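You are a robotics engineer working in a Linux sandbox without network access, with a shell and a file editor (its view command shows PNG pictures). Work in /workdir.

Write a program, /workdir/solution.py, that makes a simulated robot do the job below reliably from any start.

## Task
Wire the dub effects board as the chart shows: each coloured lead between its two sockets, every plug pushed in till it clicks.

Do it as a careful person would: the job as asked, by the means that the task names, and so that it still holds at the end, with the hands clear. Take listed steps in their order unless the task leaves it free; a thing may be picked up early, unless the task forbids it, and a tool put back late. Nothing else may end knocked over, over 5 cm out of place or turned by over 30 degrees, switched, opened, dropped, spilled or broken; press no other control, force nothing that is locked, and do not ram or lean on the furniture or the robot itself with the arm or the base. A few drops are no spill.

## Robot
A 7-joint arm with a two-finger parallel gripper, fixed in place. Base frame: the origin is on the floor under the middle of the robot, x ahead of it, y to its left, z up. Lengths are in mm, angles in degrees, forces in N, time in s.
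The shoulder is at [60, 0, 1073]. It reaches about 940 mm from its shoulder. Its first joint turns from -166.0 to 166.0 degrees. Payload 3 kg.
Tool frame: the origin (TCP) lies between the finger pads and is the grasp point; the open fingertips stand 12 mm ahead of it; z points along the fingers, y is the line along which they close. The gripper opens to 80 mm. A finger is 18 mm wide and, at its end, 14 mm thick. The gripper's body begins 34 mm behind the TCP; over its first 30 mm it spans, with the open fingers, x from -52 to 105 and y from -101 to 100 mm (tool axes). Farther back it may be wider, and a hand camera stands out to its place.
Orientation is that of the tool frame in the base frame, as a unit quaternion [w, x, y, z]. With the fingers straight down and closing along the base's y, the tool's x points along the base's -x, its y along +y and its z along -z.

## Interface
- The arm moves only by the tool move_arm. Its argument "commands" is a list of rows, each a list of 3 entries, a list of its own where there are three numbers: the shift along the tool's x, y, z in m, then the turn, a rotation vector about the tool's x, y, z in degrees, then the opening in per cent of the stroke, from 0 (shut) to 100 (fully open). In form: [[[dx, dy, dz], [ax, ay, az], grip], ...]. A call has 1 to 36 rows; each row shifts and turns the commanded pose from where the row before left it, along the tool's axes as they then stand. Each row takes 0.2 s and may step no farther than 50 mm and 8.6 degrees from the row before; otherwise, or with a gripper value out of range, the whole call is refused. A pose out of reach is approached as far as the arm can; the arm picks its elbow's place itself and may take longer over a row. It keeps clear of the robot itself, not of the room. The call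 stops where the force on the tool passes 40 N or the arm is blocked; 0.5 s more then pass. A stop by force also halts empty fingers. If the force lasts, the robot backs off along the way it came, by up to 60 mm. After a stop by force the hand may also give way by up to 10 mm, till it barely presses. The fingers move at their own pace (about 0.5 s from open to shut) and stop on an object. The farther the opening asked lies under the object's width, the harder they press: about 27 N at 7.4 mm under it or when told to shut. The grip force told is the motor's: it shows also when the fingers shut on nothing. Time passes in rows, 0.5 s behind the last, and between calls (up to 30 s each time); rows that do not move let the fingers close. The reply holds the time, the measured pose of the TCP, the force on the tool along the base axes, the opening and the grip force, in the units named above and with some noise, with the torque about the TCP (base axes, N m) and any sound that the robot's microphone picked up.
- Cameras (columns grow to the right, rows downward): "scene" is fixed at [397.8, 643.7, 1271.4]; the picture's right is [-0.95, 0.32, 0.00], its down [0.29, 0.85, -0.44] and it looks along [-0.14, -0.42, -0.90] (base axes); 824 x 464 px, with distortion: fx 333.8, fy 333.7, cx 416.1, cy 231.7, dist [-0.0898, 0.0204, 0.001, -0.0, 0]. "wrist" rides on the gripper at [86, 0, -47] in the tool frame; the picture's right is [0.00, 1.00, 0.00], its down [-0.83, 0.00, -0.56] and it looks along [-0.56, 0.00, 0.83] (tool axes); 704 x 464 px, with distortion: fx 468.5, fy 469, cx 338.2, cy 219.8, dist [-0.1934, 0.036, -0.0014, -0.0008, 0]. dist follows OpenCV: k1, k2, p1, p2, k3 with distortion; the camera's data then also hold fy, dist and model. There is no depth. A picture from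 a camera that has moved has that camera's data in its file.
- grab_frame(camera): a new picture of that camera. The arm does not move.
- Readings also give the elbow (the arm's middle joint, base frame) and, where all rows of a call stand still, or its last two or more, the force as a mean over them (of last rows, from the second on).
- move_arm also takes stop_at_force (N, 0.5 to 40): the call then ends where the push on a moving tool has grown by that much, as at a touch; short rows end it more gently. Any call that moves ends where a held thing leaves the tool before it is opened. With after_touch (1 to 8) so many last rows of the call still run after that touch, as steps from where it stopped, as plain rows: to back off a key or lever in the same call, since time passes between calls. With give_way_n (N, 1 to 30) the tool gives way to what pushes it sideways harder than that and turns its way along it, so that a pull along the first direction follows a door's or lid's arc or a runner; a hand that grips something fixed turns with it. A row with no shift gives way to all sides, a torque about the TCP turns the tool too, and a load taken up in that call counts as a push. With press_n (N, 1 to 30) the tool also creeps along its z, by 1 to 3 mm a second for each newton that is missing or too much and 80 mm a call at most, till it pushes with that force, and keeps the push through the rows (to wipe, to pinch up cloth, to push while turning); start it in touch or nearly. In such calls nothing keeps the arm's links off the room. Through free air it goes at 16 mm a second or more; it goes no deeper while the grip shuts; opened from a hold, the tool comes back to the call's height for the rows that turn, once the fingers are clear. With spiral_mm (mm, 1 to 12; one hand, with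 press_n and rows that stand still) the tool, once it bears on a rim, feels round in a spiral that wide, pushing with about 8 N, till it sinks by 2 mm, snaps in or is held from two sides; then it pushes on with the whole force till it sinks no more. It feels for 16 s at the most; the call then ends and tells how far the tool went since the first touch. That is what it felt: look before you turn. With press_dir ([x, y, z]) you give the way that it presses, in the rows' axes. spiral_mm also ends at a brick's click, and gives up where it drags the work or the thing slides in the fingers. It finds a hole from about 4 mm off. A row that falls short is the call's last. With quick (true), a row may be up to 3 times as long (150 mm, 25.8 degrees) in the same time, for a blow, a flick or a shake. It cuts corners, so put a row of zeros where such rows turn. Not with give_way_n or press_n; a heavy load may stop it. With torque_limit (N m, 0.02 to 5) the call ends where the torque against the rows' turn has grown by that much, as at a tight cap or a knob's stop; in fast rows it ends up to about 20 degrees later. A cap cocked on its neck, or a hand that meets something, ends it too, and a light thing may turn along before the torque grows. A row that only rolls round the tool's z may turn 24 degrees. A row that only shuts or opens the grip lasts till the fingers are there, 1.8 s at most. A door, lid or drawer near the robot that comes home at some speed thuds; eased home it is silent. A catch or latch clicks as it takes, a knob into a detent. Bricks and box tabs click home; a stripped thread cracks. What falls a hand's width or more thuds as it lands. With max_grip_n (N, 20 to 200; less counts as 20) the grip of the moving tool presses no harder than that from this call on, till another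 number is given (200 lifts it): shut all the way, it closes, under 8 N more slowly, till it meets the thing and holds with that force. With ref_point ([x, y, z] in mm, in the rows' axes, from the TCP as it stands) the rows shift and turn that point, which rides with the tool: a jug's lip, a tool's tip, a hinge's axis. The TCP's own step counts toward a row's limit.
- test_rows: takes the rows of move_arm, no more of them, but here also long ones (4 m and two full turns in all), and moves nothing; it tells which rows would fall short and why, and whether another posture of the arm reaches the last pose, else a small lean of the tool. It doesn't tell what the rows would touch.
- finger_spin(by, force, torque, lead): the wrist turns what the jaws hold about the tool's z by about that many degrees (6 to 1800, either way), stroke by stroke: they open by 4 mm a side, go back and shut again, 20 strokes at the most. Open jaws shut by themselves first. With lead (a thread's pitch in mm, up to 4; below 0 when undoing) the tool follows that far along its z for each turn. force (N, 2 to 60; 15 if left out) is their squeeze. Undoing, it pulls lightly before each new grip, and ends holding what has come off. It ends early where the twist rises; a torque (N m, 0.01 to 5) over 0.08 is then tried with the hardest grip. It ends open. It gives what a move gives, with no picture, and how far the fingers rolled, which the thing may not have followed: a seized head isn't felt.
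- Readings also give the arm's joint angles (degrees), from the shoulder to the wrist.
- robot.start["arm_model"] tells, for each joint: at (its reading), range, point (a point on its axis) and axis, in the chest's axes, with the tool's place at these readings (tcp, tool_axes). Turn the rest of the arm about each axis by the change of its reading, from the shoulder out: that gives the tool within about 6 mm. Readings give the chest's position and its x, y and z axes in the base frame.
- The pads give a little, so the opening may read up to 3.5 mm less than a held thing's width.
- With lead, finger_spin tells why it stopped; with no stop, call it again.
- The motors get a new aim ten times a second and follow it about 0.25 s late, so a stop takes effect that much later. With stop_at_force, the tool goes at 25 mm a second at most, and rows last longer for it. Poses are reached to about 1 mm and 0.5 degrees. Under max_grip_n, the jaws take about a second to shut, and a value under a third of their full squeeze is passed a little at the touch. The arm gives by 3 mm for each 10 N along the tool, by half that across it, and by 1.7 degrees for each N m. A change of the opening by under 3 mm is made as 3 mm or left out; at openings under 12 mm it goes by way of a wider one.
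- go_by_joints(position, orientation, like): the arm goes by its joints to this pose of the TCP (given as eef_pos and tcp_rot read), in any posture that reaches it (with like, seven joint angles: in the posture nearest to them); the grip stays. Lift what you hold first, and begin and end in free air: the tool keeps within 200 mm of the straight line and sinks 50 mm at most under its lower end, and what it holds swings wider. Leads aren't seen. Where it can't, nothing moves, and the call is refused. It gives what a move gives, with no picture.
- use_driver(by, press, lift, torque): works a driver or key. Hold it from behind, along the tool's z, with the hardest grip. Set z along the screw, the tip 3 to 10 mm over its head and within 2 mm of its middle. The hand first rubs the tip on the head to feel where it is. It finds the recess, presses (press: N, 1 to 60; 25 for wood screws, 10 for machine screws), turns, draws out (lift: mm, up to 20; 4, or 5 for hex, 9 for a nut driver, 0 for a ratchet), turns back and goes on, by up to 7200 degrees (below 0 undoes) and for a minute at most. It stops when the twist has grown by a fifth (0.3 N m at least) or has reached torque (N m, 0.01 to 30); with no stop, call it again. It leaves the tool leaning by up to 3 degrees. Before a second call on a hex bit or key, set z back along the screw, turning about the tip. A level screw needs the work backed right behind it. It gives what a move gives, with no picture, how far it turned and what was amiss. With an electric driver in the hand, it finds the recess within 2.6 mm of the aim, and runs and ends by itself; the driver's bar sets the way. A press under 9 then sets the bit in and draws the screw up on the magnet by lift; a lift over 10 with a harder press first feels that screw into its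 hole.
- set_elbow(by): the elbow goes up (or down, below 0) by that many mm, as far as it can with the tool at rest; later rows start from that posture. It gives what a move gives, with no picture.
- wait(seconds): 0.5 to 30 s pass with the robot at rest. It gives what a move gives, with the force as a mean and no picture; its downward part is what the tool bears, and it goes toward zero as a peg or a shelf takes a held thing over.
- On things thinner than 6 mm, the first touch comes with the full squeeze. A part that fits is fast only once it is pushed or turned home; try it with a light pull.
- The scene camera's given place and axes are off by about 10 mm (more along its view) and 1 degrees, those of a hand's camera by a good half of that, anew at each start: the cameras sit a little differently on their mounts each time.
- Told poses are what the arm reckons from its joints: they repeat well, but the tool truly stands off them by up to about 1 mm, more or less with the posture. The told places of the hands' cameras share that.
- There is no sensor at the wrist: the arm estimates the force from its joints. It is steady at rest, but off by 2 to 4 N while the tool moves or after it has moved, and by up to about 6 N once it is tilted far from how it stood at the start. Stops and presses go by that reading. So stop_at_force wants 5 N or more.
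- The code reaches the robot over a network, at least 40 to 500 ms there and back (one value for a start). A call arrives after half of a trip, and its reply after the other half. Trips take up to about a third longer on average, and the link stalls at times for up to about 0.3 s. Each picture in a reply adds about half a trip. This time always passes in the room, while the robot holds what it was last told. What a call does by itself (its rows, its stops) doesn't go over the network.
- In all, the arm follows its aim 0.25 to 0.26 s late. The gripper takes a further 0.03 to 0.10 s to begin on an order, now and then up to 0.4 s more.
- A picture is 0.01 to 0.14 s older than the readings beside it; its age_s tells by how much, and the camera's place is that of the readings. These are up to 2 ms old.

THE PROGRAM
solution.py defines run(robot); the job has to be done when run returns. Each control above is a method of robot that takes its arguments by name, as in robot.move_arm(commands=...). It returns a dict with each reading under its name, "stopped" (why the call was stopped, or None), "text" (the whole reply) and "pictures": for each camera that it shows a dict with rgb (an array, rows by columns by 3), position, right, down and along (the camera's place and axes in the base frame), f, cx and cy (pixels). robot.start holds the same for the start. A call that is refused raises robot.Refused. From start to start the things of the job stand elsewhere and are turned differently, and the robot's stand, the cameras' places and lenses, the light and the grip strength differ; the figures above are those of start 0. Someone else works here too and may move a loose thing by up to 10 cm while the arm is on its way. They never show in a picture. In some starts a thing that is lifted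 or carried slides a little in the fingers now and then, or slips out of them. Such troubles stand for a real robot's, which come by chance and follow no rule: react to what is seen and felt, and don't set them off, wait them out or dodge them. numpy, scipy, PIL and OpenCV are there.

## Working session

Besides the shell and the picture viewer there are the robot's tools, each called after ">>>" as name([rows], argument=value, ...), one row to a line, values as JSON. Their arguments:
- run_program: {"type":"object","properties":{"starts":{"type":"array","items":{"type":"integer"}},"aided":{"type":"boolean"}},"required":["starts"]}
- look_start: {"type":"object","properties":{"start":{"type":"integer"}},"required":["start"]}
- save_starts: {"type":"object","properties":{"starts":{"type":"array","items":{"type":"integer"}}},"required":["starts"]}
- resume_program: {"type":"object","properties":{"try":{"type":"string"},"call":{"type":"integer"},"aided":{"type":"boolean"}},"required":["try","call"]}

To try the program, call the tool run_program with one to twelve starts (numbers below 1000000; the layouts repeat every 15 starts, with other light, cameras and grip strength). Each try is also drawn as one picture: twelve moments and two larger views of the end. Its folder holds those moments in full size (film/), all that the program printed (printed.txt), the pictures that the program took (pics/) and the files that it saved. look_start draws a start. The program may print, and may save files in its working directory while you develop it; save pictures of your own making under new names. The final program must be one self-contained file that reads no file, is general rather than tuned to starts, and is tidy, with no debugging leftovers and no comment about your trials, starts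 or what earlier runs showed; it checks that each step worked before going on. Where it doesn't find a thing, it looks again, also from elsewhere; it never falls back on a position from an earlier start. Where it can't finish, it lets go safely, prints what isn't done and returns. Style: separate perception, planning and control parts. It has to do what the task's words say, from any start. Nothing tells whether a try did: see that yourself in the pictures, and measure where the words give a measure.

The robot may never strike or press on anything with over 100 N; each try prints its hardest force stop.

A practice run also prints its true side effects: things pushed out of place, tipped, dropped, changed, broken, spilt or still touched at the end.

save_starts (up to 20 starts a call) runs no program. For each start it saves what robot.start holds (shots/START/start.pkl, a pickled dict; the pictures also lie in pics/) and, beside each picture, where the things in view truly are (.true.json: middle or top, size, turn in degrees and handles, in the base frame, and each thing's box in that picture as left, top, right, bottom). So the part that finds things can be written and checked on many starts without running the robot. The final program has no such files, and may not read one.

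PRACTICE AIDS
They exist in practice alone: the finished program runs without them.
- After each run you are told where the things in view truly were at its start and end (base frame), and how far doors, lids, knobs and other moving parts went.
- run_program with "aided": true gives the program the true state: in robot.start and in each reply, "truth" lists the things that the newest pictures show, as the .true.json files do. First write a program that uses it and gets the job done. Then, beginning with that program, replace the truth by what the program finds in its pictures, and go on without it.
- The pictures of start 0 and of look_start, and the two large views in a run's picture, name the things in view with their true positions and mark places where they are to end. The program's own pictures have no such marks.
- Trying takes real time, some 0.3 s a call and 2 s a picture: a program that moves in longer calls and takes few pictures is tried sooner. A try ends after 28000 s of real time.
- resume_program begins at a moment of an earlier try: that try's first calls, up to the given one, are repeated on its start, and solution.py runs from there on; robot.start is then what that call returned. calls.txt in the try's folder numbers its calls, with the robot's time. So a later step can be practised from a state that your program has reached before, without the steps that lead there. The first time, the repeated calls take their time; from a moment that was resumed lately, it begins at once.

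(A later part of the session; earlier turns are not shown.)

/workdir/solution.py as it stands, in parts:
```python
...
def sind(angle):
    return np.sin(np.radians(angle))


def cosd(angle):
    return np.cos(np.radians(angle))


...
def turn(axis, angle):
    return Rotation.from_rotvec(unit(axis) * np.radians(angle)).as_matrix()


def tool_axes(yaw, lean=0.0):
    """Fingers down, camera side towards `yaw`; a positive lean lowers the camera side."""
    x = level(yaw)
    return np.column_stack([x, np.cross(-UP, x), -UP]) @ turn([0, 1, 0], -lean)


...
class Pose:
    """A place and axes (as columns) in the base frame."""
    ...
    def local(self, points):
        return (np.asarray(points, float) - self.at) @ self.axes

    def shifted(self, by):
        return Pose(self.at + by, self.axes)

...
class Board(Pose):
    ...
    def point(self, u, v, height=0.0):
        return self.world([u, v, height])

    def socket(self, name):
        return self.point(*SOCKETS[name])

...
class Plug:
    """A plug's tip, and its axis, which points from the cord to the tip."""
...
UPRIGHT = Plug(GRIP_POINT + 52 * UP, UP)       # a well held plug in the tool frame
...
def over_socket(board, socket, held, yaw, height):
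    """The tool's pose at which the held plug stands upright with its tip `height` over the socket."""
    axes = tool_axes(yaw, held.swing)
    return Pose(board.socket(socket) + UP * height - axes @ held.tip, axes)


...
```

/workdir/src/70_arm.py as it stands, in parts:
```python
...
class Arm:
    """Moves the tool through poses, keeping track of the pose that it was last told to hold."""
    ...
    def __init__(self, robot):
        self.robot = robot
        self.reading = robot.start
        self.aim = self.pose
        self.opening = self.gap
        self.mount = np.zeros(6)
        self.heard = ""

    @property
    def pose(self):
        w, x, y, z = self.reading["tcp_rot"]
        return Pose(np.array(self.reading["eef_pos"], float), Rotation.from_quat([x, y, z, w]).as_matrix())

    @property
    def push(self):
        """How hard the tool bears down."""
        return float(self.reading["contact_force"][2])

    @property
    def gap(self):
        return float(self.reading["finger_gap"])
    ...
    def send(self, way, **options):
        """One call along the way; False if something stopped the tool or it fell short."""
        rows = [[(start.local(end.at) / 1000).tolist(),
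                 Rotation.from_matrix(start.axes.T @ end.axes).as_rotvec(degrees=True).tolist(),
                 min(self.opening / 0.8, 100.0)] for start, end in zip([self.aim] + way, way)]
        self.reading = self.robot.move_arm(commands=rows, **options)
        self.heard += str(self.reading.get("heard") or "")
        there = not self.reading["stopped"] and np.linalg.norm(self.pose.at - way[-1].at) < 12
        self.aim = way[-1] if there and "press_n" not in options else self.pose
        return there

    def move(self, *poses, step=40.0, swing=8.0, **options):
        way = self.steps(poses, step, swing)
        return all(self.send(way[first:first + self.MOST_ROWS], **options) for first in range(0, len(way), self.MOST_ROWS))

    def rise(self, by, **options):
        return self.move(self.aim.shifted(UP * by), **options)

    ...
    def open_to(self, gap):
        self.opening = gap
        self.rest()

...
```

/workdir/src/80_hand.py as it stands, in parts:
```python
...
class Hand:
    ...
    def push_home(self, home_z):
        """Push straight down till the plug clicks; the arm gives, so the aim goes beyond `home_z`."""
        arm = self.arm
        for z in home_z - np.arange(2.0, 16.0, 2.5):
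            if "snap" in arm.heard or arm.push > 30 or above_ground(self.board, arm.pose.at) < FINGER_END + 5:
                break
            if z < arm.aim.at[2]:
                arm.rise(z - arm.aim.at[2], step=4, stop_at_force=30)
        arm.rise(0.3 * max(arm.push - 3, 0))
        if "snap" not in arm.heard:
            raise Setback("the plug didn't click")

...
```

```bash
cd /workdir; ls runs | tail -2; cat runs/012*/notes.txt
```

```text
011_start19
012_start0
over t95 [-112.7    0.3   60.4] F [0.3 0.7 1.1] T [-1.4 -1.4  1.6] 14.1  
d4 t97 [-112.6    0.2   52.8] F [-1.2  3.3  2.5] T [1.2 0.4 0.1] 14.1  
d8 t100 [-112.7    0.7   48. ] F [-0.8  1.4  1.7] T [-0.9 -1.6  0.9] 14.1  
d12 t102 [-112.8    0.5   45.7] F [-0.8  1.1  5.9] T [-0.4 -1.7  1.4] 14.1  
d15 t105 [-112.8    0.7   41.8] F [-0.9  0.9  4.5] T [-0.1 -0.5  0.6] 14.1  
   truth [(array([-118.1,    0.5,   24.3]), 0), (array([-310.5,  -10.4,  -26.7]), 103)]
open t107 [-112.    -0.2   41.1] F [0.3 0.4 2.4] T [ 0.2 -0.9  0.7] 22.0  
   truth [(array([-118.8,    1.2,   24.3]), 2), (array([-310.5,  -10.4,  -26.7]), 103)]
regrip t112 [-118.3    0.2   42.5] F [1.3 0.3 3.7] T [ 0.5  0.4 -1.1] 14.1  
   truth [(array([-119.5,    0.5,   24.3]), 2), (array([-306.9,   -4. ,  -27.7]), 101)]
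   d17 t113 [-118.1    0.3   42.5] F [ 0.8 -1.   6.2] T [-0.1  0.4 -1. ] 14.1  
d17 t114 [-118.1    0.3   42.5] F [ 0.7 -1.   6. ] T [ 0.1  0.4 -1. ] 14.1  
   d19 t115 [-118.1    0.4   42.4] F [ 2.9 -1.8 10.6] T [-0.4 -0.1 -0.8] 14.1  
d19 t116 [-118.1    0.4   42.4] F [ 2.8 -1.6 10.3] T [-0.1 -0.1 -0.9] 14.1  
   d21 t117 [-118.2    0.6   42.4] F [ 3.5 -3.  14.8] T [-0.7 -0.3 -0.9] 14.1  
d21 t118 [-118.1    0.6   42.3] F [ 2.7 -1.8 16. ] T [-0.5 -0.1 -1.1] 14.1  
   d23 t120 [-118.1    0.7   42. ] F [ 2.9 -2.3 17.5] T [-0.8  0.2 -1. ] 14.1  
d23 t121 [-118.1    0.7   41.5] F [ 2.9 -2.2 17.7] T [-0.8  0.2 -1. ] 14.1  
   d25 t122 [-118.3    0.8   41. ] F [ 3.4 -3.5 20.9] T [-1.3  0.6 -1. ] 14.1  
d25 t123 [-118.3    0.9   40.7] F [ 3.2 -3.4 20.2] T [-1.1  0.4 -1.1] 14.1  
   d27 t124 [-118.     1.2   40.2] F [ 3.8 -5.  24.1] T [-1.4  0.7 -0.9] 14.1  
d27 t125 [-118.     1.2   40.2] F [ 3.9 -5.  24.4] T [-1.5  0.5 -1. ] 14.1  
   d29 t126 [-118.     1.4   40.1] F [ 4.2 -6.1 27.2] T [-1.6  0.4 -1. ] 14.1  
d29 t128 [-118.     1.4   40.1] F [ 4.2 -5.9 26.9] T [-1.8  0.4 -1.1] 14.1  
   d31 t128 [-117.6    1.2   37. ] F [ 4.7 -5.8 26.2] T [-2.  -1.4  1.4] 14.3  
d31 t130 [-117.6    1.2   37. ] F [ 4.5 -5.5 25.6] T [-1.8 -1.3  1.5] 14.1  
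   d33 t131 [-117.6    1.3   36.7] F [ 4.8 -6.2 29. ] T [-2.3 -1.2  1.2] 14.1  
d33 t132 [-117.6    1.3   36.6] F [ 4.7 -6.2 28.8] T [-2.5 -1.2  1.2] 14.1  
   d35 t134 [-118.3    0.8   23.8] F [ 4.1 -5.5 29.5] T [-1.3 -0.5  0.9] 14.1  snap
d35 t135 [-118.3    0.9   23.8] F [ 4.2 -5.7 29.5] T [-1.4 -0.8  0.8] 14.1  
   truth [(array([-118.8,    1.2,    9.3]), 1), (array([-306.2,   -3.3,  -27.7]), 101)]
  back plain t137 [-118.1    0.1   24. ] F [-0.6  8.7 -6.8] T [ 1.8 -0.2  0.8] 14.1  
  plain t140 [-119.2   -0.5   49.5] F [ 0.6  4.2 -2.6] T [ 3.3 -2.1 -1.4] 14.1  
  plain d32 t142 [-118.6    0.2   36.8] F [ 1.1  4.5 10.4] T [ 2.3 -1.   1.5] 14.1  
  plain d34.5 t143 [-118.6    0.4   36.7] F [ 2.3  0.2 16.6] T [ 1.8 -0.8  1.5] 14.1  
  plain d37 t145 [-118.4    0.7   23.2] F [ 2.8  0.2 23.2] T [-1.5 -2.8  1.4] 14.1  snap
   truth [(array([-118.8,    1.2,    9.3]), 1), (array([-306.2,   -3.3,  -27.7]), 101)]
  back u1.5 t151 [-118.    -0.2   29.1] F [ -0.4  10.9 -13. ] T [ 0.7 -0.1  0.7] 14.1  
  u1.5 t154 [-117.7   -0.3   48.5] F [-1.7  4.4 -3.3] T [ 0.3 -0.1 -0.9] 14.1  
  u1.5 d32 t156 [-117.8   -0.3   36.6] F [-0.7  3.5 10.7] T [-0.8 -2.2  1.4] 14.1  
  u1.5 d34.5 t157 [-117.7    0.4   35.4] F [-0.8  2.7 12.6] T [-0.9 -1.   1.3] 14.1  
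  u1.5 d37 t159 [-117.8    0.3   24.2] F [-1.7  1.6 19.3] T [-0.1 -0.7  2.4] 14.1  snap
   truth [(array([-118.1,    0.5,    9.3]), 1), (array([-306.2,   -3.3,  -27.7]), 101)]
  back v1.5 t165 [-116.8   -0.5   30.7] F [ -0.3  10.  -13.6] T [ 2.  -2.9 -1.6] 14.1  
  v1.5 t168 [-117.7   -0.1   48. ] F [ 3.1  2.  -0.1] T [ 1.8 -2.  -1.7] 14.1  
  v1.5 d32 t170 [-118.1    0.6   36.2] F [ 3.5  0.1 13.6] T [-1.6 -0.3  1.4] 14.1  
  v1.5 d34.5 t171 [-118.1    0.6   36.2] F [ 3.7 -1.  17.2] T [-2.1 -0.5  1.3] 14.1  
  v1.5 d37 t173 [-117.9    0.9   21.8] F [ 5.  -4.6 20.9] T [-2.1 -1.8  0.8] 14.1  snap
   truth [(array([-118.8,    1.2,    9.3]), 1), (array([-306.2,   -3.3,  -27.7]), 101)]
  back u3 t180 [-118.2   -0.4   28.8] F [ -1.   11.1 -13.2] T [-0.1  0.6 -0.3] 14.1  
  u3 t183 [-117.3    0.1   49.5] F [-3.5  2.1 -0.3] T [-0.7 -0.4 -0.3] 14.1  
  u3 d32 t185 [-117.1    0.2   34.5] F [-3.2  2.1  4. ] T [ 0.3 -0.3  1.6] 14.1  
  u3 d34.5 t186 [-116.9    0.3   33.4] F [-2.5  0.7  8.1] T [-0.2 -0.9  0.7] 14.1  
  u3 d37 t186 [-117.     0.4   32.6] F [-2.1 -0.4 12.4] T [-1.1 -0.8  0.5] 14.1  
  u3 d39.5 t188 [-117.     0.7   21.6] F [-6.1  0.7 19.5] T [-2.   1.1  0.6] 14.1  snap
   truth [(array([-118.1,    0.5,    9.3]), 1), (array([-306.2,   -3.3,  -27.7]), 100)]
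  back v3 t195 [-117.    -0.2   32.8] F [ -2.7   8.1 -11.7] T [ 2.3  0.8 -1.6] 14.1  
  v3 t198 [-117.     0.9   36.5] F [-2.3 -0.8 -4.5] T [-1.9 -0.9  0.3] 14.1  
  v3 d32 t199 [-117.1    1.6   26.7] F [ 0.7 -6.1 13.2] T [-1.7 -1.1  2.4] 14.1  
  v3 d34.5 t200 [-117.     1.5   23.9] F [ 0.7 -6.5 13.1] T [-2.7 -1.1  2.4] 14.1  
  v3 d37 t201 [-117.1    1.7   23.4] F [ 1.  -8.1 17.3] T [-3.  -1.1  1.9] 14.1  
  v3 d39.5 t202 [-117.1    1.7   23.4] F [  1.9 -10.1  22.8] T [-3.6 -1.3  1.9] 14.1  
   truth [(array([-118.8,    1.2,    9.3]), 1), (array([-306.2,   -3.3,  -27.7]), 101)]
  back tu3 t208 [-116.6   -0.3   32.8] F [ -2.    8.3 -11.6] T [ 2.7 -0.4 -1.1] 14.1  
  tu3 t211 [-116.6   -1.6   33.1] F [ -1.6  11.  -11.3] T [-3.  -0.8 -2.1] 14.1  
  tu3 d32 t212 [-116.6   -0.8   28.4] F [ 1.3  2.2 16.6] T [-4.1 -0.7  1.3] 14.1  
  tu3 d34.5 t213 [-116.7   -0.6   25.8] F [ 1.3  2.3 17.3] T [-3.7 -1.3  1.4] 14.1  
  tu3 d37 t214 [-116.6   -0.3   23.8] F [ 1.2  1.3 18.7] T [-2.6 -1.8  0.7] 14.1  
  tu3 d39.5 t215 [-116.5   -0.4   23.8] F [ 0.6  2.3 22.3] T [-3.1 -1.8  0.5] 14.1  
   truth [(array([-118.8,   -0.2,    9.3]), 2), (array([-306.2,   -3.3,  -27.7]), 101)]
  back tv3 t222 [-116.9   -0.3   32.9] F [ -2.    9.1 -12.4] T [ 1.3 -1.  -0.5] 14.1  
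  tv3 t225 [-114.9   -0.2   33.7] F [ -5.6   6.4 -12.1] T [ 2.1 -4.2  0.1] 14.1  
  tv3 d32 t226 [-115.4    0.4   26.6] F [-3.3  0.4 11.5] T [-1.2 -3.3  1.6] 14.1  
  tv3 d34.5 t227 [-115.4    0.6   24.5] F [-2.5  0.4 11.7] T [-0.2 -2.8  1. ] 14.1  
  tv3 d37 t228 [-115.4    0.4   23.8] F [-2.  -0.1 15.3] T [-1.1 -3.   1.1] 14.1  
  tv3 d39.5 t229 [-115.4    0.5   23.7] F [-1.3 -2.3 21. ] T [-1.3 -3.1  1. ] 14.1  
   truth [(array([-118.1,    0.5,    9.3]), 1), (array([-305.5,   -2.6,  -27.7]), 101)]
  back tu6 t236 [-116.3   -0.3   32.8] F [  0.    9.8 -13.2] T [ 3.   1.9 -1.3] 14.1  
  tu6 t239 [-116.1   -2.2   33.4] F [ -0.2  15.  -11.8] T [-2.4  0.9 -0.7] 14.1  
  tu6 d32 t241 [-116.2   -1.8   33.1] F [ 3.3  4.4 23.2] T [-4.9  0.5 -0.5] 14.3  
  tu6 d34.5 t242 [-116.6   -1.6   31.4] F [ 3.1  3.7 25.6] T [-4.9  0.4 -0.4] 14.3  
  tu6 d37 t242 [-116.6   -1.8   29.1] F [ 2.4  5.2 27.8] T [-4.5  0.1  1.6] 14.3  
  tu6 d39.5 t243 [-116.6   -1.5   26.8] F [ 2.4  5.4 27.5] T [-4.7  0.4  1.3] 14.3  
   truth [(array([-118.8,   -0.2,   14.3]), 3), (array([-305.5,   -2.6,  -27.7]), 100)]
  back tv6 t252 [-116.6   -0.5   36.1] F [-0.2  5.3 -5.4] T [ 4.2 -0.8 -0.4] 14.1  
  tv6 t254 [-113.    -0.5   36.8] F [-1.6  6.3 -2.4] T [ 0.1 -2.5  0.7] 14.1  
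  tv6 d32 t256 [-114.     0.6   32.6] F [-1.9  0.2 25.3] T [ 0.6 -2.8  1. ] 14.1  
  tv6 d34.5 t256 [-114.2    0.6   31.3] F [-2.5 -1.4 27.9] T [-1.1 -2.7  0.8] 14.1  
  tv6 d37 t257 [-114.7    0.5   25.1] F [-4.1  2.  17.5] T [-1.6 -2.2 -0.2] 14.1  
  tv6 d39.5 t258 [-114.8    0.3   22.3] F [-4.4  4.2 18.2] T [-0.4 -0.8 -0.5] 14.1  
   truth [(array([-117.4,   -0.2,   11.3]), 2), (array([-304.8,   -1.9,  -27.7]), 99)]
```

```bash
cd /workdir && cat runs/011_start*/notes.txt | grep -B2 "didn't get there\|way was blocked" | cut -c1-220 | head -30; cat runs/011_start*/notes.txt | grep '!' | sed 's/^\[[0-9]*\] *! //; s/ t[0-9]* at.*//; s/row [0-9]*/row N/' | sort | uniq -c | sort -rn; grep -rh "commanded pose" runs/*/printed.txt runs/*/notes.txt 2>/dev/null | cut -c1-330 | sed 's/^.*stopped in/stopped in/' | sort | uniq | head -12
```

```text
[518] recover t1067 at(255,29,211) F(0,0,0) gap35.2 q(158,-29,-123,108,-35,64,-53)
[518] wire white ======== t1067 at(255,29,211) F(0,0,0) gap35.2 q(158,-29,-123,108,-35,64,-53)
[519] SETBACK look_round the arm didn't get there t1070 at(-58,-27,210) F(1,0,0) gap80.1 q(164,-54,-91,117,-53,81,30)
--
[701]    ! move_arm  pop t1422 at(-111,78,88) F(-1,0,-1) gap13.9 q(35,37,28,103,-24,45,-15)
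[701] pull_out t1422 at(-111,78,88) F(-1,0,-1) gap13.9 q(35,37,28,103,-24,45,-15)
[702] SETBACK lay_out the plug's way was blocked t1426 at(-290,126,351) F(0,0,0) gap13.9 q(64,57,32,27,-27,100,-55)
--
[660]    ! move_arm  pop t1338 at(-112,80,88) F(-1,0,0) gap14.1 q(86,38,-28,103,24,46,-89)
[660] pull_out t1338 at(-112,80,88) F(-1,0,0) gap14.1 q(86,38,-28,103,24,46,-89)
[661] SETBACK lay_out the plug's way was blocked t1343 at(-290,125,350) F(-1,-1,0) gap14.1 q(78,58,-22,22,19,101,-66)
--
[745] swing_upright t1505 at(-205,-36,59) F(0,0,-1) gap14.1 q(74,31,3,111,-24,51,-41)
[748] held_plug sw5 reach55.1 grip(-8.4,6.4) tip[-3.9  0.4 61.3] sc1.35 n2 T:sw4 reach54.9 grip(-7.0,6.2) tip[-3.3  0.3 60.9]
[749] SETBACK lay_out the plug's way was blocked t1512 at(-297,119,348) F(0,-2,2) gap14.1 q(72,54,5,28,-6,99,-61)
--
[1237] swing_upright t2524 at(-204,-36,58) F(0,1,0) gap14.1 q(40,39,40,109,-48,62,-27)
[1240] held_plug sw5 reach52.9 grip(-6.5,6.3) tip[-1.8 -0.1 59. ] sc1.26 n2 T:sw5 reach52.2 grip(-5.8,6.2) tip[-1.2 -0.8 58.2]
[1241] SETBACK lay_out the plug's way was blocked t2531 at(-296,119,350) F(0,0,1) gap14.1 q(63,58,40,25,-35,102,-56)
--
[1344]    ! move_arm  pop t2755 at(-112,80,88) F(-2,0,0) gap14.1 q(58,34,3,104,-3,43,2)
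[1344] pull_out t2755 at(-112,80,88) F(-2,0,0) gap14.1 q(58,34,3,104,-3,43,2)
[1345] SETBACK lay_out the plug's way was blocked t2760 at(-290,126,350) F(-1,-2,0) gap14.1 q(67,53,16,31,-13,96,-54)
--
[1603] swing_upright t3302 at(-205,-35,57) F(0,0,1) gap14.1 q(59,33,19,110,-34,54,-35)
[1606] held_plug sw-4 reach52.9 grip(-2.5,5.5) tip[-6.3 -0.  58.2] sc1.10 n2 T:sw3 reach52.3 grip(-3.8,5.9) tip[-0.9 -0.4 58.2]
[1607] SETBACK lay_out the plug's way was blocked t3310 at(-300,4,351) F(9,-9,-12) gap14.1 q(55,22,28,84,-11,78,-49)
--
[1666] held_plug sw2 reach54.1 grip(-6.2,5.9) tip[-4.  -0.1 60. ] sc1.01 n2 T:sw2 reach53.8 grip(-5.2,5.9) tip[-3.6  0.2 59.6]
[1667]    ! move_arm stopped in row 18: the force on the tool passed its limit at 42 N (the  t3440 at(-291,-34,338) F(-2,0,1) gap14.1 q(74,13,7,96,-4,72,-53)
     79 move_arm stopped in row N: the force on the tool changed by as much as was aske 
     33 move_arm  snap
     27 move_arm  pop
      6 move_arm stopped in row N: it sank and bears again, or is held from two sides;  snap
      5 move_arm stopped in row N: the force on the tool changed by as much as was ask 
      3 move_arm stopped in row N: the force on the tool passed its limit at 40 N (the  
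      3 move_arm stopped in row N: it sank and bears again, or is held from two sides;  
      2 move_arm stopped in row N: the held thing left the tool; the commanded pose is  
      2 move_arm stopped in row N: the force on the tool passed its limit at 44 N (the  
      2 move_arm stopped in row N: the force on the tool passed its limit at 42 N (the  
      2 move_arm stopped in row N: the force on the tool passed its limit at 41 N (the  
      2 move_arm  thud
      1 move_arm stopped in row N: the force on the tool passed its limit at 46 N (the  
      1 move_arm stopped in row N: the force on the tool passed its limit at 45 N (the  
      1 move_arm stopped in row N: the force on the tool passed its limit at 42 N (the 
stopped in row 1: the force on the tool passed its limit at 40 N (the readings are from after the stop); the commanded pose is now the measured one 
stopped in row 1: the held thing left the tool; the commanded pose is now the measured one 
stopped in row 2: the held thing left the tool; the commanded pose is   t743 at(-364,13,40) F(0,0,-1) gap0.0 q(101,54,-27,79,33,62,24)
stopped in row 31: the held thing left the tool; the commanded pose is now the measured one 
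stopped in row 4: the force on the tool changed by as much as was asked; the commanded pose now lies on the row's line, as far along as the tool got 
stopped in row 4: the force on the tool passed its limit at 42 N (the readings are from after the stop); the commanded pose is now the measured one 
stopped in row 4: the force on the tool passed its limit at 49 N (the readings are from after the stop); the commanded pose is now the measured one 
stopped in row 4: the held thing left the tool; the commanded pose is   t4245 at(-221,83,48) F(-2,0,-1) gap0.0 q(67,44,3,92,-3,44,53)
stopped in row 5: it sank and bears again, or is held from two sides; the commanded pose is now the measured one 
stopped in row 5: it sank and bears again, or is held from two sides; the commanded pose is now the measured one snap
stopped in row 5: the force on the tool changed by as much as was asked; the commanded pose now lies on the row's line, as far along as the tool got 
```

```bash
cd /workdir && python3 - <<'E'
import re
p='src/70_arm.py'; s=open(p).read()
s=s.replace('''        there = not self.reading["stopped"] and np.linalg.norm(self.pose.at - way[-1].at) < 12
        self.aim = way[-1] if there and "press_n" not in options else self.pose
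        return there
''','''        give = 8 + 0.5 * np.linalg.norm(self.force)
        there = not self.reading["stopped"] and np.linalg.norm(self.pose.at - way[-1].at) < give
        self.aim = way[-1] if there and "press_n" not in options else self.pose
        return there
''').replace('''    @property
    def push(self):
        """How hard the tool bears down."""
        return float(self.reading["contact_force"][2])
''','''    @property
    def force(self):
        return np.array(self.reading["contact_force"], float)
''')
open(p,'w').write(s)
E
sed -i 's/arm\.push/arm.force[2]/g' src/80_hand.py
cat > dev/e7.py <<'E'

np.set_printoptions(precision=1, suppress=True, linewidth=200)
def run(robot):
    b=Board([404.3575030389802, 432.29762539659674, 769.7283962963667],-44.868182172003294)
    arm=Arm(robot); arm.opening=0.; f=open('notes.txt','w'); S='SAMPLER OUT'; yaw=b.yaw
    def say(t):
        r=arm.reading; print(t,f"t{r['time']:.0f}",'aim',b.local(arm.aim.at),'at',b.local(arm.pose.at),'F',np.array(r['contact_force'])@b.axes,'T',np.round(np.array(r['wrist_torque'])@b.axes*10,1),arm.gap,(r['stopped'] or '')[:40],r.get('heard') or '',file=f,flush=True)
    def truth():
        t=robot.grab_frame(camera='wrist')['truth']; print('   truth',[(b.local(x['centre']),x['tilt']) for x in t if x['name']=='red plug'][:1],file=f,flush=True)
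    held=Plug(np.array([-2.1,0.3,57.0]),np.array([sind(4),0,cosd(4)]))
    at=lambda h:over_socket(b,S,held,yaw,h)
    def push():
        arm.heard=''
        for k in range(14):
            F=arm.force; deeper=np.clip((min(F[2]+9,24)-F[2])*0.4,-3,4)
            arm.move(arm.aim.shifted(np.array([*np.clip(0.25*F[:2],-1.5,1.5),-deeper]))); say('     push')
            if 'snap' in arm.heard: break
        truth()
        F=arm.force; arm.move(arm.aim.shifted(np.array([*np.clip(0.25*F[:2],-1.5,1.5),0.4*(F[2]-3)]))); say('     eased')
    def pull():
        arm.open_to(22); arm.move(at(-30),step=4); arm.open_to(0)
        for k in range(16):
            F=arm.force; arm.move(arm.aim.shifted(np.array([*np.clip(0.25*F[:2],-1.5,1.5),4]))); say('     pull')
            if arm.pose.at[2]>at(-14).at[2]: break
    arm.move(at(20),step=15); arm.move(at(4),step=5); arm.move(at(-15),step=3); arm.open_to(22)
    held=UPRIGHT; arm.move(at(-15),step=3); arm.open_to(0); say('regrip'); truth()
    push()
    def trial(tag,shift=(0,0),tilt=(0,0)):
        pull(); truth()
        R=turn(b.axes[:,0],tilt[0])@turn(b.axes[:,1],tilt[1]); c=b.socket(S); q=at(-8)
        arm.move(Pose(c+R@(q.at-c)+b.axes@[*shift,0],R@q.axes),step=3); say(tag); truth(); push()
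    trial('v2.5',(0,-2.5)); trial('tv5',tilt=(0,5)); trial('tv-5',tilt=(0,-5))
    arm.open_to(24); arm.rise(100)
    arm.move(Pose(b.point(-290,130,360),tool_axes(b.yaw)));print(arm.reading['text'],file=f)
    arm.move(Pose(b.point(-330,190,360),tool_axes(b.yaw)));print(arm.reading['text'],file=f); say('short')
    arm.rise(-5); say('after')
E
cat src/*.py dev/e7.py > solution.py
```

```text
(no output)
```

>>> resume_program(try="011_start0", call=50, aided=true)

```text
start 0: the program ran to its end; ended at 180 s after 92 calls; force stops 0; side effects: none; picture: runs/013_start0/film.png
truly, at the start (base frame, mm): green patch lead middle [153.0, 749.0, 733.0]; green plug middle [38.0, 724.0, 737.0], turned -68.0 degrees; green plug middle [53.0, 687.0, 737.0], turned -68.0 degrees; white patch lead middle [246.0, 746.0, 733.0]; white plug middle [143.0, 688.0, 737.0], turned -51.0 degrees; white plug middle [168.0, 657.0, 737.0], turned -51.0 degrees; red patch lead middle [309.0, 645.0, 733.0]; red plug middle [207.0, 616.0, 737.0], turned -80.0 degrees; red plug middle [213.0, 577.0, 737.0], turned -80.0 degrees; blue patch lead middle [596.0, 309.0, 733.0]; blue plug middle [508.0, 231.0, 737.0], turned -37.0 degrees; blue plug middle [539.0, 206.0, 737.0], turned -38.0 degrees; yellow patch lead middle [659.0, 202.0, 733.0]; yellow plug middle [558.0, 143.0, 737.0], turned -50.0 degrees; yellow plug middle [583.0, 112.0, 737.0], turned -50.0 degrees
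truly, at the end (base frame, mm): green patch lead middle [153.0, 749.0, 733.0]; green plug middle [38.0, 724.0, 737.0], turned -68.0 degrees; green plug middle [53.0, 687.0, 737.0], turned -68.0 degrees; white patch lead middle [246.0, 745.0, 733.0]; white plug middle [143.0, 688.0, 737.0], turned -51.0 degrees; white plug middle [167.0, 659.0, 737.0], turned -53.0 degrees; red patch lead middle [232.0, 512.0, 784.0]; red plug middle [318.0, 516.0, 800.0], turned 62.0 degrees; red plug middle [183.0, 643.0, 742.0], turned 162.0 degrees; blue patch lead middle [596.0, 309.0, 733.0]; blue plug middle [508.0, 231.0, 737.0], turned -37.0 degrees; blue plug middle [539.0, 206.0, 737.0], turned -38.0 degrees; yellow patch lead middle [659.0, 202.0, 733.0]; yellow plug middle [558.0, 143.0, 737.0], turned -50.0 degrees; yellow plug middle [583.0, 112.0, 737.0], turned -50.0 degrees; patch chart middle [601.0, 780.0, 863.0], turned -43.0 degrees
```

```bash
cd /workdir; cat runs/013*/notes.txt
```

```text
regrip t99 aim [-118.     0.    42.7] at [-117.9    0.    42.7] F [2.4 0.8 1. ] T [0.  0.6 0.6] 14.1  
   truth [(array([-119.5,    0.5,   25.3]), 3)]
     push t100 aim [-117.4    0.2   39.1] at [-117.9    0.3   42.7] F [ 2.9 -1.6  9.3] T [-1.1  0.4  0.8] 14.1  
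     push t101 aim [-116.7   -0.2   35.5] at [-117.8    0.5   41.8] F [ 2.8 -2.1 14.4] T [-0.2  1.6 -0.2] 14.1  
     push t102 aim [-116.    -0.7   31.9] at [-117.1    0.7   39.8] F [ 2.1 -2.3 18.5] T [-1.1  1.6  0.4] 14.1  
     push t103 aim [-115.4   -1.3   29.7] at [-116.9    0.7   39.4] F [ 1.3 -0.9 20.5] T [-1.   1.6  0. ] 14.1  
     push t104 aim [-115.1   -1.5   28.3] at [-116.4    0.7   36.4] F [ 0.6 -0.4 18.6] T [ 0.4 -0.   0.1] 14.1  
     push t105 aim [-114.9   -1.6   26.1] at [-116.4    0.3   31.2] F [ 0.8  4.2 10.9] T [ 0.4 -0.8  1.2] 14.1  
     push t106 aim [-114.7   -0.6   22.5] at [-116.4    0.3   27.1] F [ 0.9  2.4 10.8] T [ 0.2 -0.8  0.7] 14.1  snap
   truth [(array([-118.1,    0.5,   10.3]), 1)]
     eased t107 aim [-114.5    0.    25.7] at [-116.4    0.4   27. ] F [-0.6  2.1  5.4] T [-0.6  0.   1.5] 14.1  
     pull t112 aim [-117.2    0.3   31.7] at [-117.5    0.3   27.6] F [ 0.8  3.2 -5.8] T [ 1.1 -0.  -0.7] 14.1  
     pull t113 aim [-117.     1.1   35.7] at [-117.6    0.3   29.8] F [ -1.2   3.8 -10. ] T [ 1.8  0.3 -1.3] 14.1  
     pull t114 aim [-117.3    2.    39.7] at [-117.5    0.6   35.4] F [-1.9 -1.1 -8.9] T [ 0.8 -0.5 -2.7] 14.1  
     pull t115 aim [-117.7    1.7   43.7] at [-118.     1.5   42.3] F [ 0.1 -4.2 -3.2] T [-1.1 -2.5 -1.4] 14.1  
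     pull t116 aim [-117.7    0.7   47.7] at [-118.1    1.1   48.8] F [-1.7 -1.8 -1. ] T [-0.7 -2.  -2. ] 14.1  pop
   truth [(array([-118.8,    1.2,   30.3]), 1)]
v2.5 t117 aim [-118.    -2.5   49.7] at [-117.8   -0.8   49.1] F [-0.6  6.7 -0.9] T [ 3.7 -3.2 -1.7] 14.1  
   truth [(array([-118.8,   -0.2,   30.3]), 2)]
     push t118 aim [-118.2   -0.8   46.1] at [-118.3   -0.1   47.1] F [-0.7  2.5  3.7] T [ 0.1 -3.6  0.5] 14.1  
     push t119 aim [-118.3   -0.2   42.5] at [-118.4    0.1   45.3] F [-0.8  0.1  9. ] T [ 0.3 -2.5  1.4] 14.1  
     push t120 aim [-118.5   -0.1   38.9] at [-118.3    0.4   40.4] F [1.7 2.1 7.2] T [-0.4 -1.5  2. ] 14.1  
     push t121 aim [-118.1    0.4   35.3] at [-118.2    0.7   40. ] F [ 1.2 -2.1 15.3] T [-1.1 -2.   2.1] 14.1  
     push t122 aim [-117.8   -0.1   31.8] at [-118.3    0.7   39.3] F [ 0.9 -2.2 19.8] T [-1.5 -1.6  1.5] 14.1  
     push t123 aim [-117.6   -0.7   30.1] at [-118.1    0.7   38.9] F [ 1.9 -0.6 20.8] T [-0.9 -1.1  1.2] 14.1  
     push t124 aim [-117.1   -0.8   28.9] at [-118.1    0.7   37.7] F [ 0.3 -1.9 22.7] T [-1.9 -0.1  1.5] 14.1  
     push t125 aim [-117.    -1.3   28.3] at [-118.1    0.7   37.6] F [ 0.5 -1.6 22.5] T [-1.8 -0.3  1.5] 14.1  
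     push t126 aim [-116.9   -1.7   27.7] at [-118.1    0.4   37.2] F [ 1.1 -0.  23.4] T [-1.4 -0.1  1.3] 14.1  
     push t127 aim [-116.6   -1.7   27.5] at [-118.     0.4   37.2] F [ 0.9  0.5 22.3] T [-1.5 -0.1  1.4] 14.1  
     push t128 aim [-116.4   -1.6   26.8] at [-117.2    0.3   32.1] F [-1.8  3.9 12.6] T [ 0.9 -1.3  1. ] 14.1  
     push t129 aim [-116.8   -0.6   23.2] at [-117.3    0.5   27. ] F [-0.9  0.5 12.9] T [-0.9 -2.9  1.8] 14.1  snap
   truth [(array([-118.1,    0.5,    9.3]), 1)]
     eased t130 aim [-117.1   -0.5   27.2] at [-117.2    0.4   27. ] F [-0.6  4.5  3.7] T [ 0.1 -2.8  1.6] 14.1  
     pull t135 aim [-118.1    0.4   31.7] at [-118.1    0.4   27.7] F [-1.5  3.8 -6.3] T [ 2.5 -0.6 -0.4] 14.1  
     pull t136 aim [-118.5    1.4   35.7] at [-118.1    0.4   29.4] F [ -0.6   3.  -10.7] T [ 1.7 -2.  -0.5] 14.1  
     pull t137 aim [-118.6    2.1   39.7] at [-118.3    0.9   34.3] F [  1.3  -1.  -12. ] T [-0.9 -2.2 -1.6] 14.1  
     pull t138 aim [-118.3    1.9   43.7] at [-118.3    1.2   41.8] F [ 0.7 -3.7 -4.5] T [-0.9 -2.1 -0.7] 14.1  
     pull t139 aim [-118.2    1.    47.7] at [-119.     1.4   47.8] F [ 0.2 -3.5 -1.2] T [-1.3 -2.3 -1.4] 14.1  pop
   truth [(array([-118.8,    1.2,   29.3]), 2)]
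tv5 t140 aim [-113.7   -0.    49.5] at [-114.5    0.5   48.9] F [-2.3  0.7  0.4] T [ 0.5 -1.3 -0.2] 14.1  
   truth [(array([-116.7,    0.5,   30.3]), 3)]
     push t142 aim [-114.2    0.2   45.9] at [-114.6    0.8   47.5] F [-2.  -1.   7.7] T [ 0.5 -0.5  0. ] 14.1  
     push t142 aim [-114.7   -0.1   42.3] at [-115.3    0.8   45.3] F [-0.5 -0.1  9.9] T [ 0.3 -0.1  0.6] 14.1  
     push t143 aim [-114.9   -0.1   38.7] at [-115.7    0.2   40.5] F [-2.   1.4  5. ] T [ 1.7 -0.7  1.5] 14.1  
     push t144 aim [-115.3    0.3   35.1] at [-116.4    0.6   39.1] F [-0.1 -2.2 11. ] T [-0.9 -1.8  1.3] 14.1  
     push t145 aim [-115.4   -0.3   31.5] at [-116.4    0.7   37.7] F [-0.4 -2.1 14.9] T [-1.7 -2.7  1.3] 14.1  
     push t146 aim [-115.5   -0.8   27.9] at [-116.9    0.4   32.2] F [-2.1  1.7 11.3] T [-0.4 -1.7 -0.6] 14.1  
     push t147 aim [-116.    -0.4   24.3] at [-116.8    0.9   28.4] F [-1.8  0.1  9.8] T [ 0.5 -2.9  1. ] 14.1  snap
   truth [(array([-118.1,    0.5,   10.3]), 1)]
     eased t148 aim [-116.5   -0.3   27. ] at [-116.8    0.9   28.4] F [-2.   1.3  5.1] T [ 0.6 -2.8  1.2] 14.1  
     pull t153 aim [-118.2    0.5   31.7] at [-117.8    0.4   27.8] F [ 1.1  2.1 -6. ] T [-1.3 -2.4  0.8] 14.1  
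     pull t154 aim [-117.9    1.    35.7] at [-117.8    0.7   30.4] F [  0.7   0.6 -12.4] T [-0.7 -1.1  0. ] 14.1  
     pull t155 aim [-117.7    1.1   39.7] at [-118.     0.7   38.3] F [-0.2 -1.6 -7.6] T [-1.9 -0.6 -1.4] 14.1  
     pull t156 aim [-117.8    0.7   43.7] at [-118.1    0.9   46.7] F [ 0.4 -0.8 -2.2] T [-0.4 -4.6 -1.7] 14.1  pop
   truth [(array([-119.5,    0.5,   29.3]), 1)]
tv-5 t157 aim [-122.3    0.    49.5] at [-122.8    0.7   52.3] F [-0.1  1.8 -1.2] T [-0.9 -1.2 -1.2] 14.1  
   truth [(array([-122.4,    0.5,   34.3]), 6)]
     push t159 aim [-122.4    0.5   45.9] at [-122.6    0.6   49.2] F [0.3 1.4 2.3] T [ 0.2 -0.5  0.3] 14.1  
     push t160 aim [-122.3    0.8   42.3] at [-122.7    0.8   48.9] F [ 1.1 -0.9 10.1] T [-1.1 -0.6  0.2] 14.1  
     push t161 aim [-122.     0.6   38.7] at [-122.8    1.2   48.7] F [ 1.7 -2.3 16.3] T [-1.6 -0.8  0.1] 14.1  
     push t162 aim [-121.6    0.    35.6] at [-123.1    1.4   48.5] F [ 1.7 -2.8 22.1] T [-1.8 -0.6  0. ] 14.1  
     push t162 aim [-121.2   -0.7   34.9] at [-122.9    1.4   48.4] F [-0.1 -2.8 24.1] T [-2.   0.1 -0.2] 14.1  
     push t163 aim [-121.2   -1.4   34.9] at [-123.     1.    48.3] F [-0.1 -0.4 23. ] T [-0.9 -0.5 -0.3] 14.1  
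     push t164 aim [-121.2   -1.5   34.5] at [-123.     0.9   48.2] F [-0.  -0.6 22.9] T [-1.1 -0.5 -0.3] 14.1  
     push t165 aim [-121.2   -1.6   34.1] at [-123.     0.9   48.2] F [-0.  -0.6 22.9] T [-1.  -0.6 -0.4] 14.1  
     push t166 aim [-121.2   -1.8   33.6] at [-123.3    0.7   48.1] F [ 0.1 -0.4 24.9] T [-1.1 -0.5 -0.4] 14.1  
     push t167 aim [-121.2   -1.9   34. ] at [-123.4    0.7   48.1] F [ 0.1 -0.5 24.9] T [-0.9 -0.5 -0.2] 14.1  
     push t168 aim [-121.2   -2.    34.4] at [-123.3    0.6   48.1] F [-0.1  0.4 22.9] T [-0.7 -0.3 -0.3] 14.1  
     push t169 aim [-121.2   -1.9   33.9] at [-123.3    0.6   48. ] F [ 0.1  0.2 22.8] T [-0.7 -0.3 -0.2] 14.1  
     push t170 aim [-121.2   -1.8   33.4] at [-123.4    0.5   48. ] F [ 0.1 -0.4 25.2] T [-0.8 -0.6 -0.2] 14.1  
     push t171 aim [-121.2   -1.9   33.9] at [-123.4    0.5   48. ] F [ 0.1  0.2 23.3] T [-0.6 -0.2 -0.3] 14.1  
   truth [(array([-122.4,    0.5,   30.3]), 7)]
     eased t172 aim [-121.2   -1.9   42. ] at [-123.     0.2   48.1] F [-2.   5.5  5.4] T [ 1.9  0.9 -0.3] 14.1  
time: 178.0
eef_pos: [293.1, 722.9, 1123.0]
tcp_rot: [0.0, 0.923, -0.385, 0.001]
contact_force: [0.9, 0.4, 0.4]
wrist_torque: [-0.14, 0.08, 0.03]
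finger_gap: 24.0
finger_force: 0.1
joint angles: [66.5, 53.9, 18.1, 28.9, -14.8, 98.3, -59.5]
elbow: [156.8, 287.0, 1196.1]
out of reach, approached as far as the arm can: row 8 (row 8: the arm is stretched; short by 9.0 mm and 0.0 degrees)
joints allow a turn about the tool's z of: [180.0, -150.0]
chest position: [-0.2, -0.0, 1073.1]
chest axes: [[1.0, 0.0001, 0.0], [-0.0001, 1.0, 0.0], [0.0, 0.0, 1.0]]
time: 179.0
eef_pos: [293.1, 722.5, 1123.2]
tcp_rot: [0.0, 0.923, -0.385, 0.001]
contact_force: [1.1, 0.6, 0.1]
wrist_torque: [-0.04, 0.07, -0.07]
finger_gap: 24.0
finger_force: 0.1
joint angles: [66.5, 53.9, 18.1, 28.8, -14.8, 98.4, -59.5]
elbow: [156.8, 287.0, 1196.1]
out of reach, approached as far as the arm can: row 1 (row 1: the arm is stretched; short by 39.0 mm and 0.0 degrees)
joints allow a turn about the tool's z of: [180.0, -150.0]
chest position: [-0.2, -0.0, 1073.1]
chest axes: [[1.0, 0.0, 0.0], [0.0, 1.0, 0.0], [0.0, 0.0, 1.0]]
short t179 aim [-283.6  127.2  353.5] at [-283.6  127.2  353.5] F [0.4 1.2 0.1] T [-0.8  0.2 -0.7] 24.0  
after t180 aim [-283.6  127.2  348.5] at [-284.1  127.4  347.4] F [-0.4  1.4  0.7] T [-0.6 -0.2  0. ] 24.0  
```

```bash
cd /workdir && for s in 0 19 27 7; do echo "-- $s"; grep -A1 -E "hanging|^==" runs/010_start$s/notes.txt | cut -c1-200 | grep -v '^--' | head -40 | sed 's/array//g; s/ q \[.*//' ; grep -B1 "found" runs/010_start$s/notes.txt | grep truth | sed 's/array//g'; done
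```

```text
-- 0
== red
   truth [(([-269.,   -9.,  -33.]), 90, -35), (([-238.,  -32.,  -33.]), 90, -35)]
[32] hanging: t52.3 uvz [-308.27   -0.23 1129.4 ] F [-0.2  1.6 -0.6] gap 14.1
   truth [(([-312.,   -0.,  342.]), 5, 76), (([-373.,  -13.,   91.]), 17, -57)]
== blue
   truth [(([216., -69., -33.]), 90, 8), (([255., -65., -33.]), 90, 7)]
[95] hanging: t159.8 uvz [ 307.55   -1.27 1130.8 ] F [-0.6  1.3 -0.3] gap 14.1
   truth [(([373.,   9., 107.]), 5, 146), (([313.,  -2., 341.]), 6, -106)]
== white
   truth [(([-366.,   -3.,  -33.]), 90, -6), (([-325.,   -7.,  -32.]), 90, -4)]
[175] hanging: t296.6 uvz [ 347.43   -0.79 1110.9 ] F [-0.8  0.3  0.6] gap 13.6
   truth [(([356.,  -0., 312.]), 2, -73), (([400., -21.,  84.]), 5, 16)]
== green
   truth [(([-465.,  -52.,  -33.]), 90, -23), (([-428.,  -64.,  -33.]), 90, -28)]
[261] hanging: t445.6 uvz [-244.25   80.89 1128.9 ] F [ 0.6  0.3 -1.6] gap 14.1
   truth [(([-247.,   81.,  342.]), 4, 75), (([-319.,   95.,   96.]), 2, -125)]
== yellow
   truth [(([314., -97., -32.]), 90, -6), (([ 353., -101.,  -32.]), 90, -5)]
[340] hanging: t582.9 uvz [-300.96   82.42 1108.2 ] F [-0.3 -0.3 -1.2] gap 14.1
   truth [(([-365.,   44.,   84.]), 6, -27), (([-305.,   82.,  319.]), 7, 73)]
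   truth [(([-119.,    1.,   10.]), 1, 75), (([-349.,   -8.,  -22.]), 91, -134)]
   truth [(([293.,  81., -32.]), 84, 141), (([118.,   0.,   9.]), 1, -106)]
   truth [(([158.,   0.,   9.]), 0, -74), (([308., -34., -26.]), 72, -87)]
   truth [(([-56.,  80.,   9.]), 1, 75), (([-253.,  193.,  -32.]), 90, -146)]
   truth [(([-258.,   55.,  -31.]), 81, 90), (([-112.,   81.,    9.]), 1, 74)]
-- 19
== red
   truth [(([-254.,  -24.,  -33.]), 90, -6), (([-214.,  -28.,  -33.]), 90, -7)]
[32] hanging: t49.9 uvz [-308.23   -0.6  1129.6 ] F [-0.5 -1.3  0.5] gap 14.1
   truth [(([-312.,   -0.,  342.]), 4, 75), (([-365.,   22.,   98.]), 7, -127)]
== blue
   truth [(([238.,  -9., -33.]), 90, 5), (([277.,  -6., -33.]), 90, 5)]
[110] hanging: t179.7 uvz [ 308.16    2.11 1129.  ] F [-0.9 -0.3 -0.6] gap 14.1
   truth [(([349.,  17., 102.]), 10, 147), (([311.,   2., 341.]), 5, -105)]
== white
   truth [(([-370.,  -68.,  -33.]), 90, -13), (([-331.,  -78.,  -32.]), 90, -11)]
== green
   truth [(([-450.,   43.,  -33.]), 90, -24), (([-414.,   26.,  -33.]), 90, -24)]
[209] hanging: t335.1 uvz [-246.26   79.14 1130.8 ] F [-0.2 -1.   0. ] gap 14.1
   truth [(([-253.,   79.,  339.]), 2, 76), (([-319.,   50.,  101.]), 8, -123)]
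== yellow
   truth [(([347., -11., -32.]), 90, 3), (([386.,  -8., -33.]), 90, 4)]
[290] hanging: t471.5 uvz [-301.2    81.49 1111.2 ] F [ 0.1 -1.3  1.4] gap 14.1
   truth [(([-364.,   41.,   86.]), 6, -28), (([-307.,   82.,  320.]), 4, 73)]
   truth [(([-119.,    1.,   10.]), 1, 76), (([-298.,   25.,  -29.]), 78, -84)]
   truth [(([275.,  40., -31.]), 81, -89), (([118.,   0.,  10.]), 1, -105)]
   truth [(([-56.,  80.,   9.]), 1, 76), (([-246.,  173.,  -32.]), 86, -141)]
   truth [(([-274.,   80.,  -31.]), 81, 87), (([-112.,   81.,    9.]), 1, 74)]
-- 27
== red
   truth [(([-265.,  -94.,  -33.]), 90, -9), (([-226., -100.,  -33.]), 90, -9)]
[32] hanging: t55.3 uvz [-307.84    0.58 1129.7 ] F [ 1.4 -1.1 -1.6] gap 14.0
   truth [(([-310.,    0.,  342.]), 8, 76), (([-372.,   26.,   99.]), 4, -133)]
== blue
   truth [(([232.,  -6., -33.]), 90, -22), (([269., -20., -33.]), 90, -22)]
[111] hanging: t194.0 uvz [ 307.7    -0.33 1129.2 ] F [-0.3  0.1 -0.6] gap 14.0
   truth [(([371.,  27., 100.]), 5, 131), (([311.,  -1., 340.]), 7, -76)]
== white
   truth [(([-355.,  -25.,  -33.]), 90, 3), (([-316.,  -23.,  -32.]), 90, 3)]
[191] hanging: t336.0 uvz [ 345.67    0.38 1113.9 ] F [-0.1  1.1  0.3] gap 13.7
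   truth [(([355.,   0., 313.]), 1, -73), (([393., -19.,  86.]), 6, 7)]
== green
   truth [(([-435.,  -81.,  -33.]), 90, -6), (([-396.,  -84.,  -32.]), 90, -12)]
[272] hanging: t471.3 uvz [-244.35   80.18 1130.  ] F [ 0.7  0.  -0.5] gap 14.0
   truth [(([-247.,   80.,  343.]), 8, 76), (([-307.,   99.,   98.]), 5, -134)]
== yellow
   truth [(([344.,   8., -33.]), 90, -26), (([380., -10., -33.]), 90, -26)]
[349] hanging: t612.9 uvz [-299.72   80.43 1110.1 ] F [ 2.  -0.4 -0.5] gap 14.0
   truth [(([-356.,   65.,   82.]), 6, -39), (([-302.,   80.,  323.]), 9, 73)]
   truth [(([-119.,   -1.,   10.]), 1, 76), (([-302.,   45.,  -20.]), 62, 107)]
   truth [(([271.,  40., -31.]), 81, -85), (([118.,  -0.,   9.]), 1, -75)]
   truth [(([158.,  -0.,   9.]), 1, -74), (([300., -39., -31.]), 81, -92)]
   truth [(([-56.,  79.,  10.]), 1, 75), (([-211.,  126.,  -26.]), 73, 76)]
   truth [(([-304.,   20.,  -32.]), 86, -48), (([-113.,   79.,    9.]), 1, 72)]
-- 7
== red
   truth [(([-245.,  -48.,  -33.]), 90, 11), (([-206.,  -41.,  -33.]), 90, 11)]
[32] hanging: t45.2 uvz [-308.39   -0.16 1130.2 ] F [-0.6  0.1 -0.6] gap 13.8
   truth [(([-315.,   -0.,  338.]), 3, 75), (([-377.,   31.,  102.]), 3, -141)]
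== blue
   truth [(([214., -64., -33.]), 90, -12), (([253., -72., -33.]), 90, -12)]
[111] hanging: t159.7 uvz [ 307.86    0.05 1130.  ] F [ 0.5 -0.7 -1.4] gap 14.0
   truth [(([371.,  28., 106.]), 5, 150), (([312.,   1., 342.]), 5, -106)]
== white
   truth [(([-362.,  -82.,  -33.]), 90, 19), (([-325.,  -67.,  -33.]), 90, 21)]
[188] hanging: t272.2 uvz [ 346.89    1.06 1109.9 ] F [ 0.1 -0.1 -1.1] gap 14.0
   truth [(([351.,   1., 323.]), 8, -73), (([403.,  -4.,  81.]), 6, 34)]
== green
   truth [(([-448.,  -32.,  -32.]), 90, -11), (([-407.,  -40.,  -32.]), 90, -12)]
[267] hanging: t383.2 uvz [-247.35   79.51 1130.6 ] F [-0.6 -0.7  0.2] gap 13.8
   truth [(([-254.,   80.,  338.]), 7, 76), (([-301.,  115.,  109.]), 5, -165)]
== yellow
   truth [(([373.,  23., -33.]), 90, -15), (([412.,  13., -33.]), 90, -15)]
[346] hanging: t502.3 uvz [-301.87   79.82 1111.5 ] F [ 0.9 -0.5  0.2] gap 14.0
   truth [(([-370.,   65.,   84.]), 3, -35), (([-307.,   80.,  322.]), 6, 73)]
   truth [(([-119.,   -0.,    9.]), 0, 75), (([-260.,   45.,  -31.]), 81, 85)]
   truth [(([276.,  30., -31.]), 81, -91), (([118.,   1.,  10.]), 1, -106)]
   truth [(([158.,   1.,   9.]), 1, -73), (([322., -33., -31.]), 81, -88)]
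   truth [(([-57.,  80.,  10.]), 1, 76), (([-200.,  126.,  -23.]), 67, 69)]
   truth [(([-302.,    9.,  -32.]), 88, -45), (([-112.,   80.,    9.]), 1, 72)]
```

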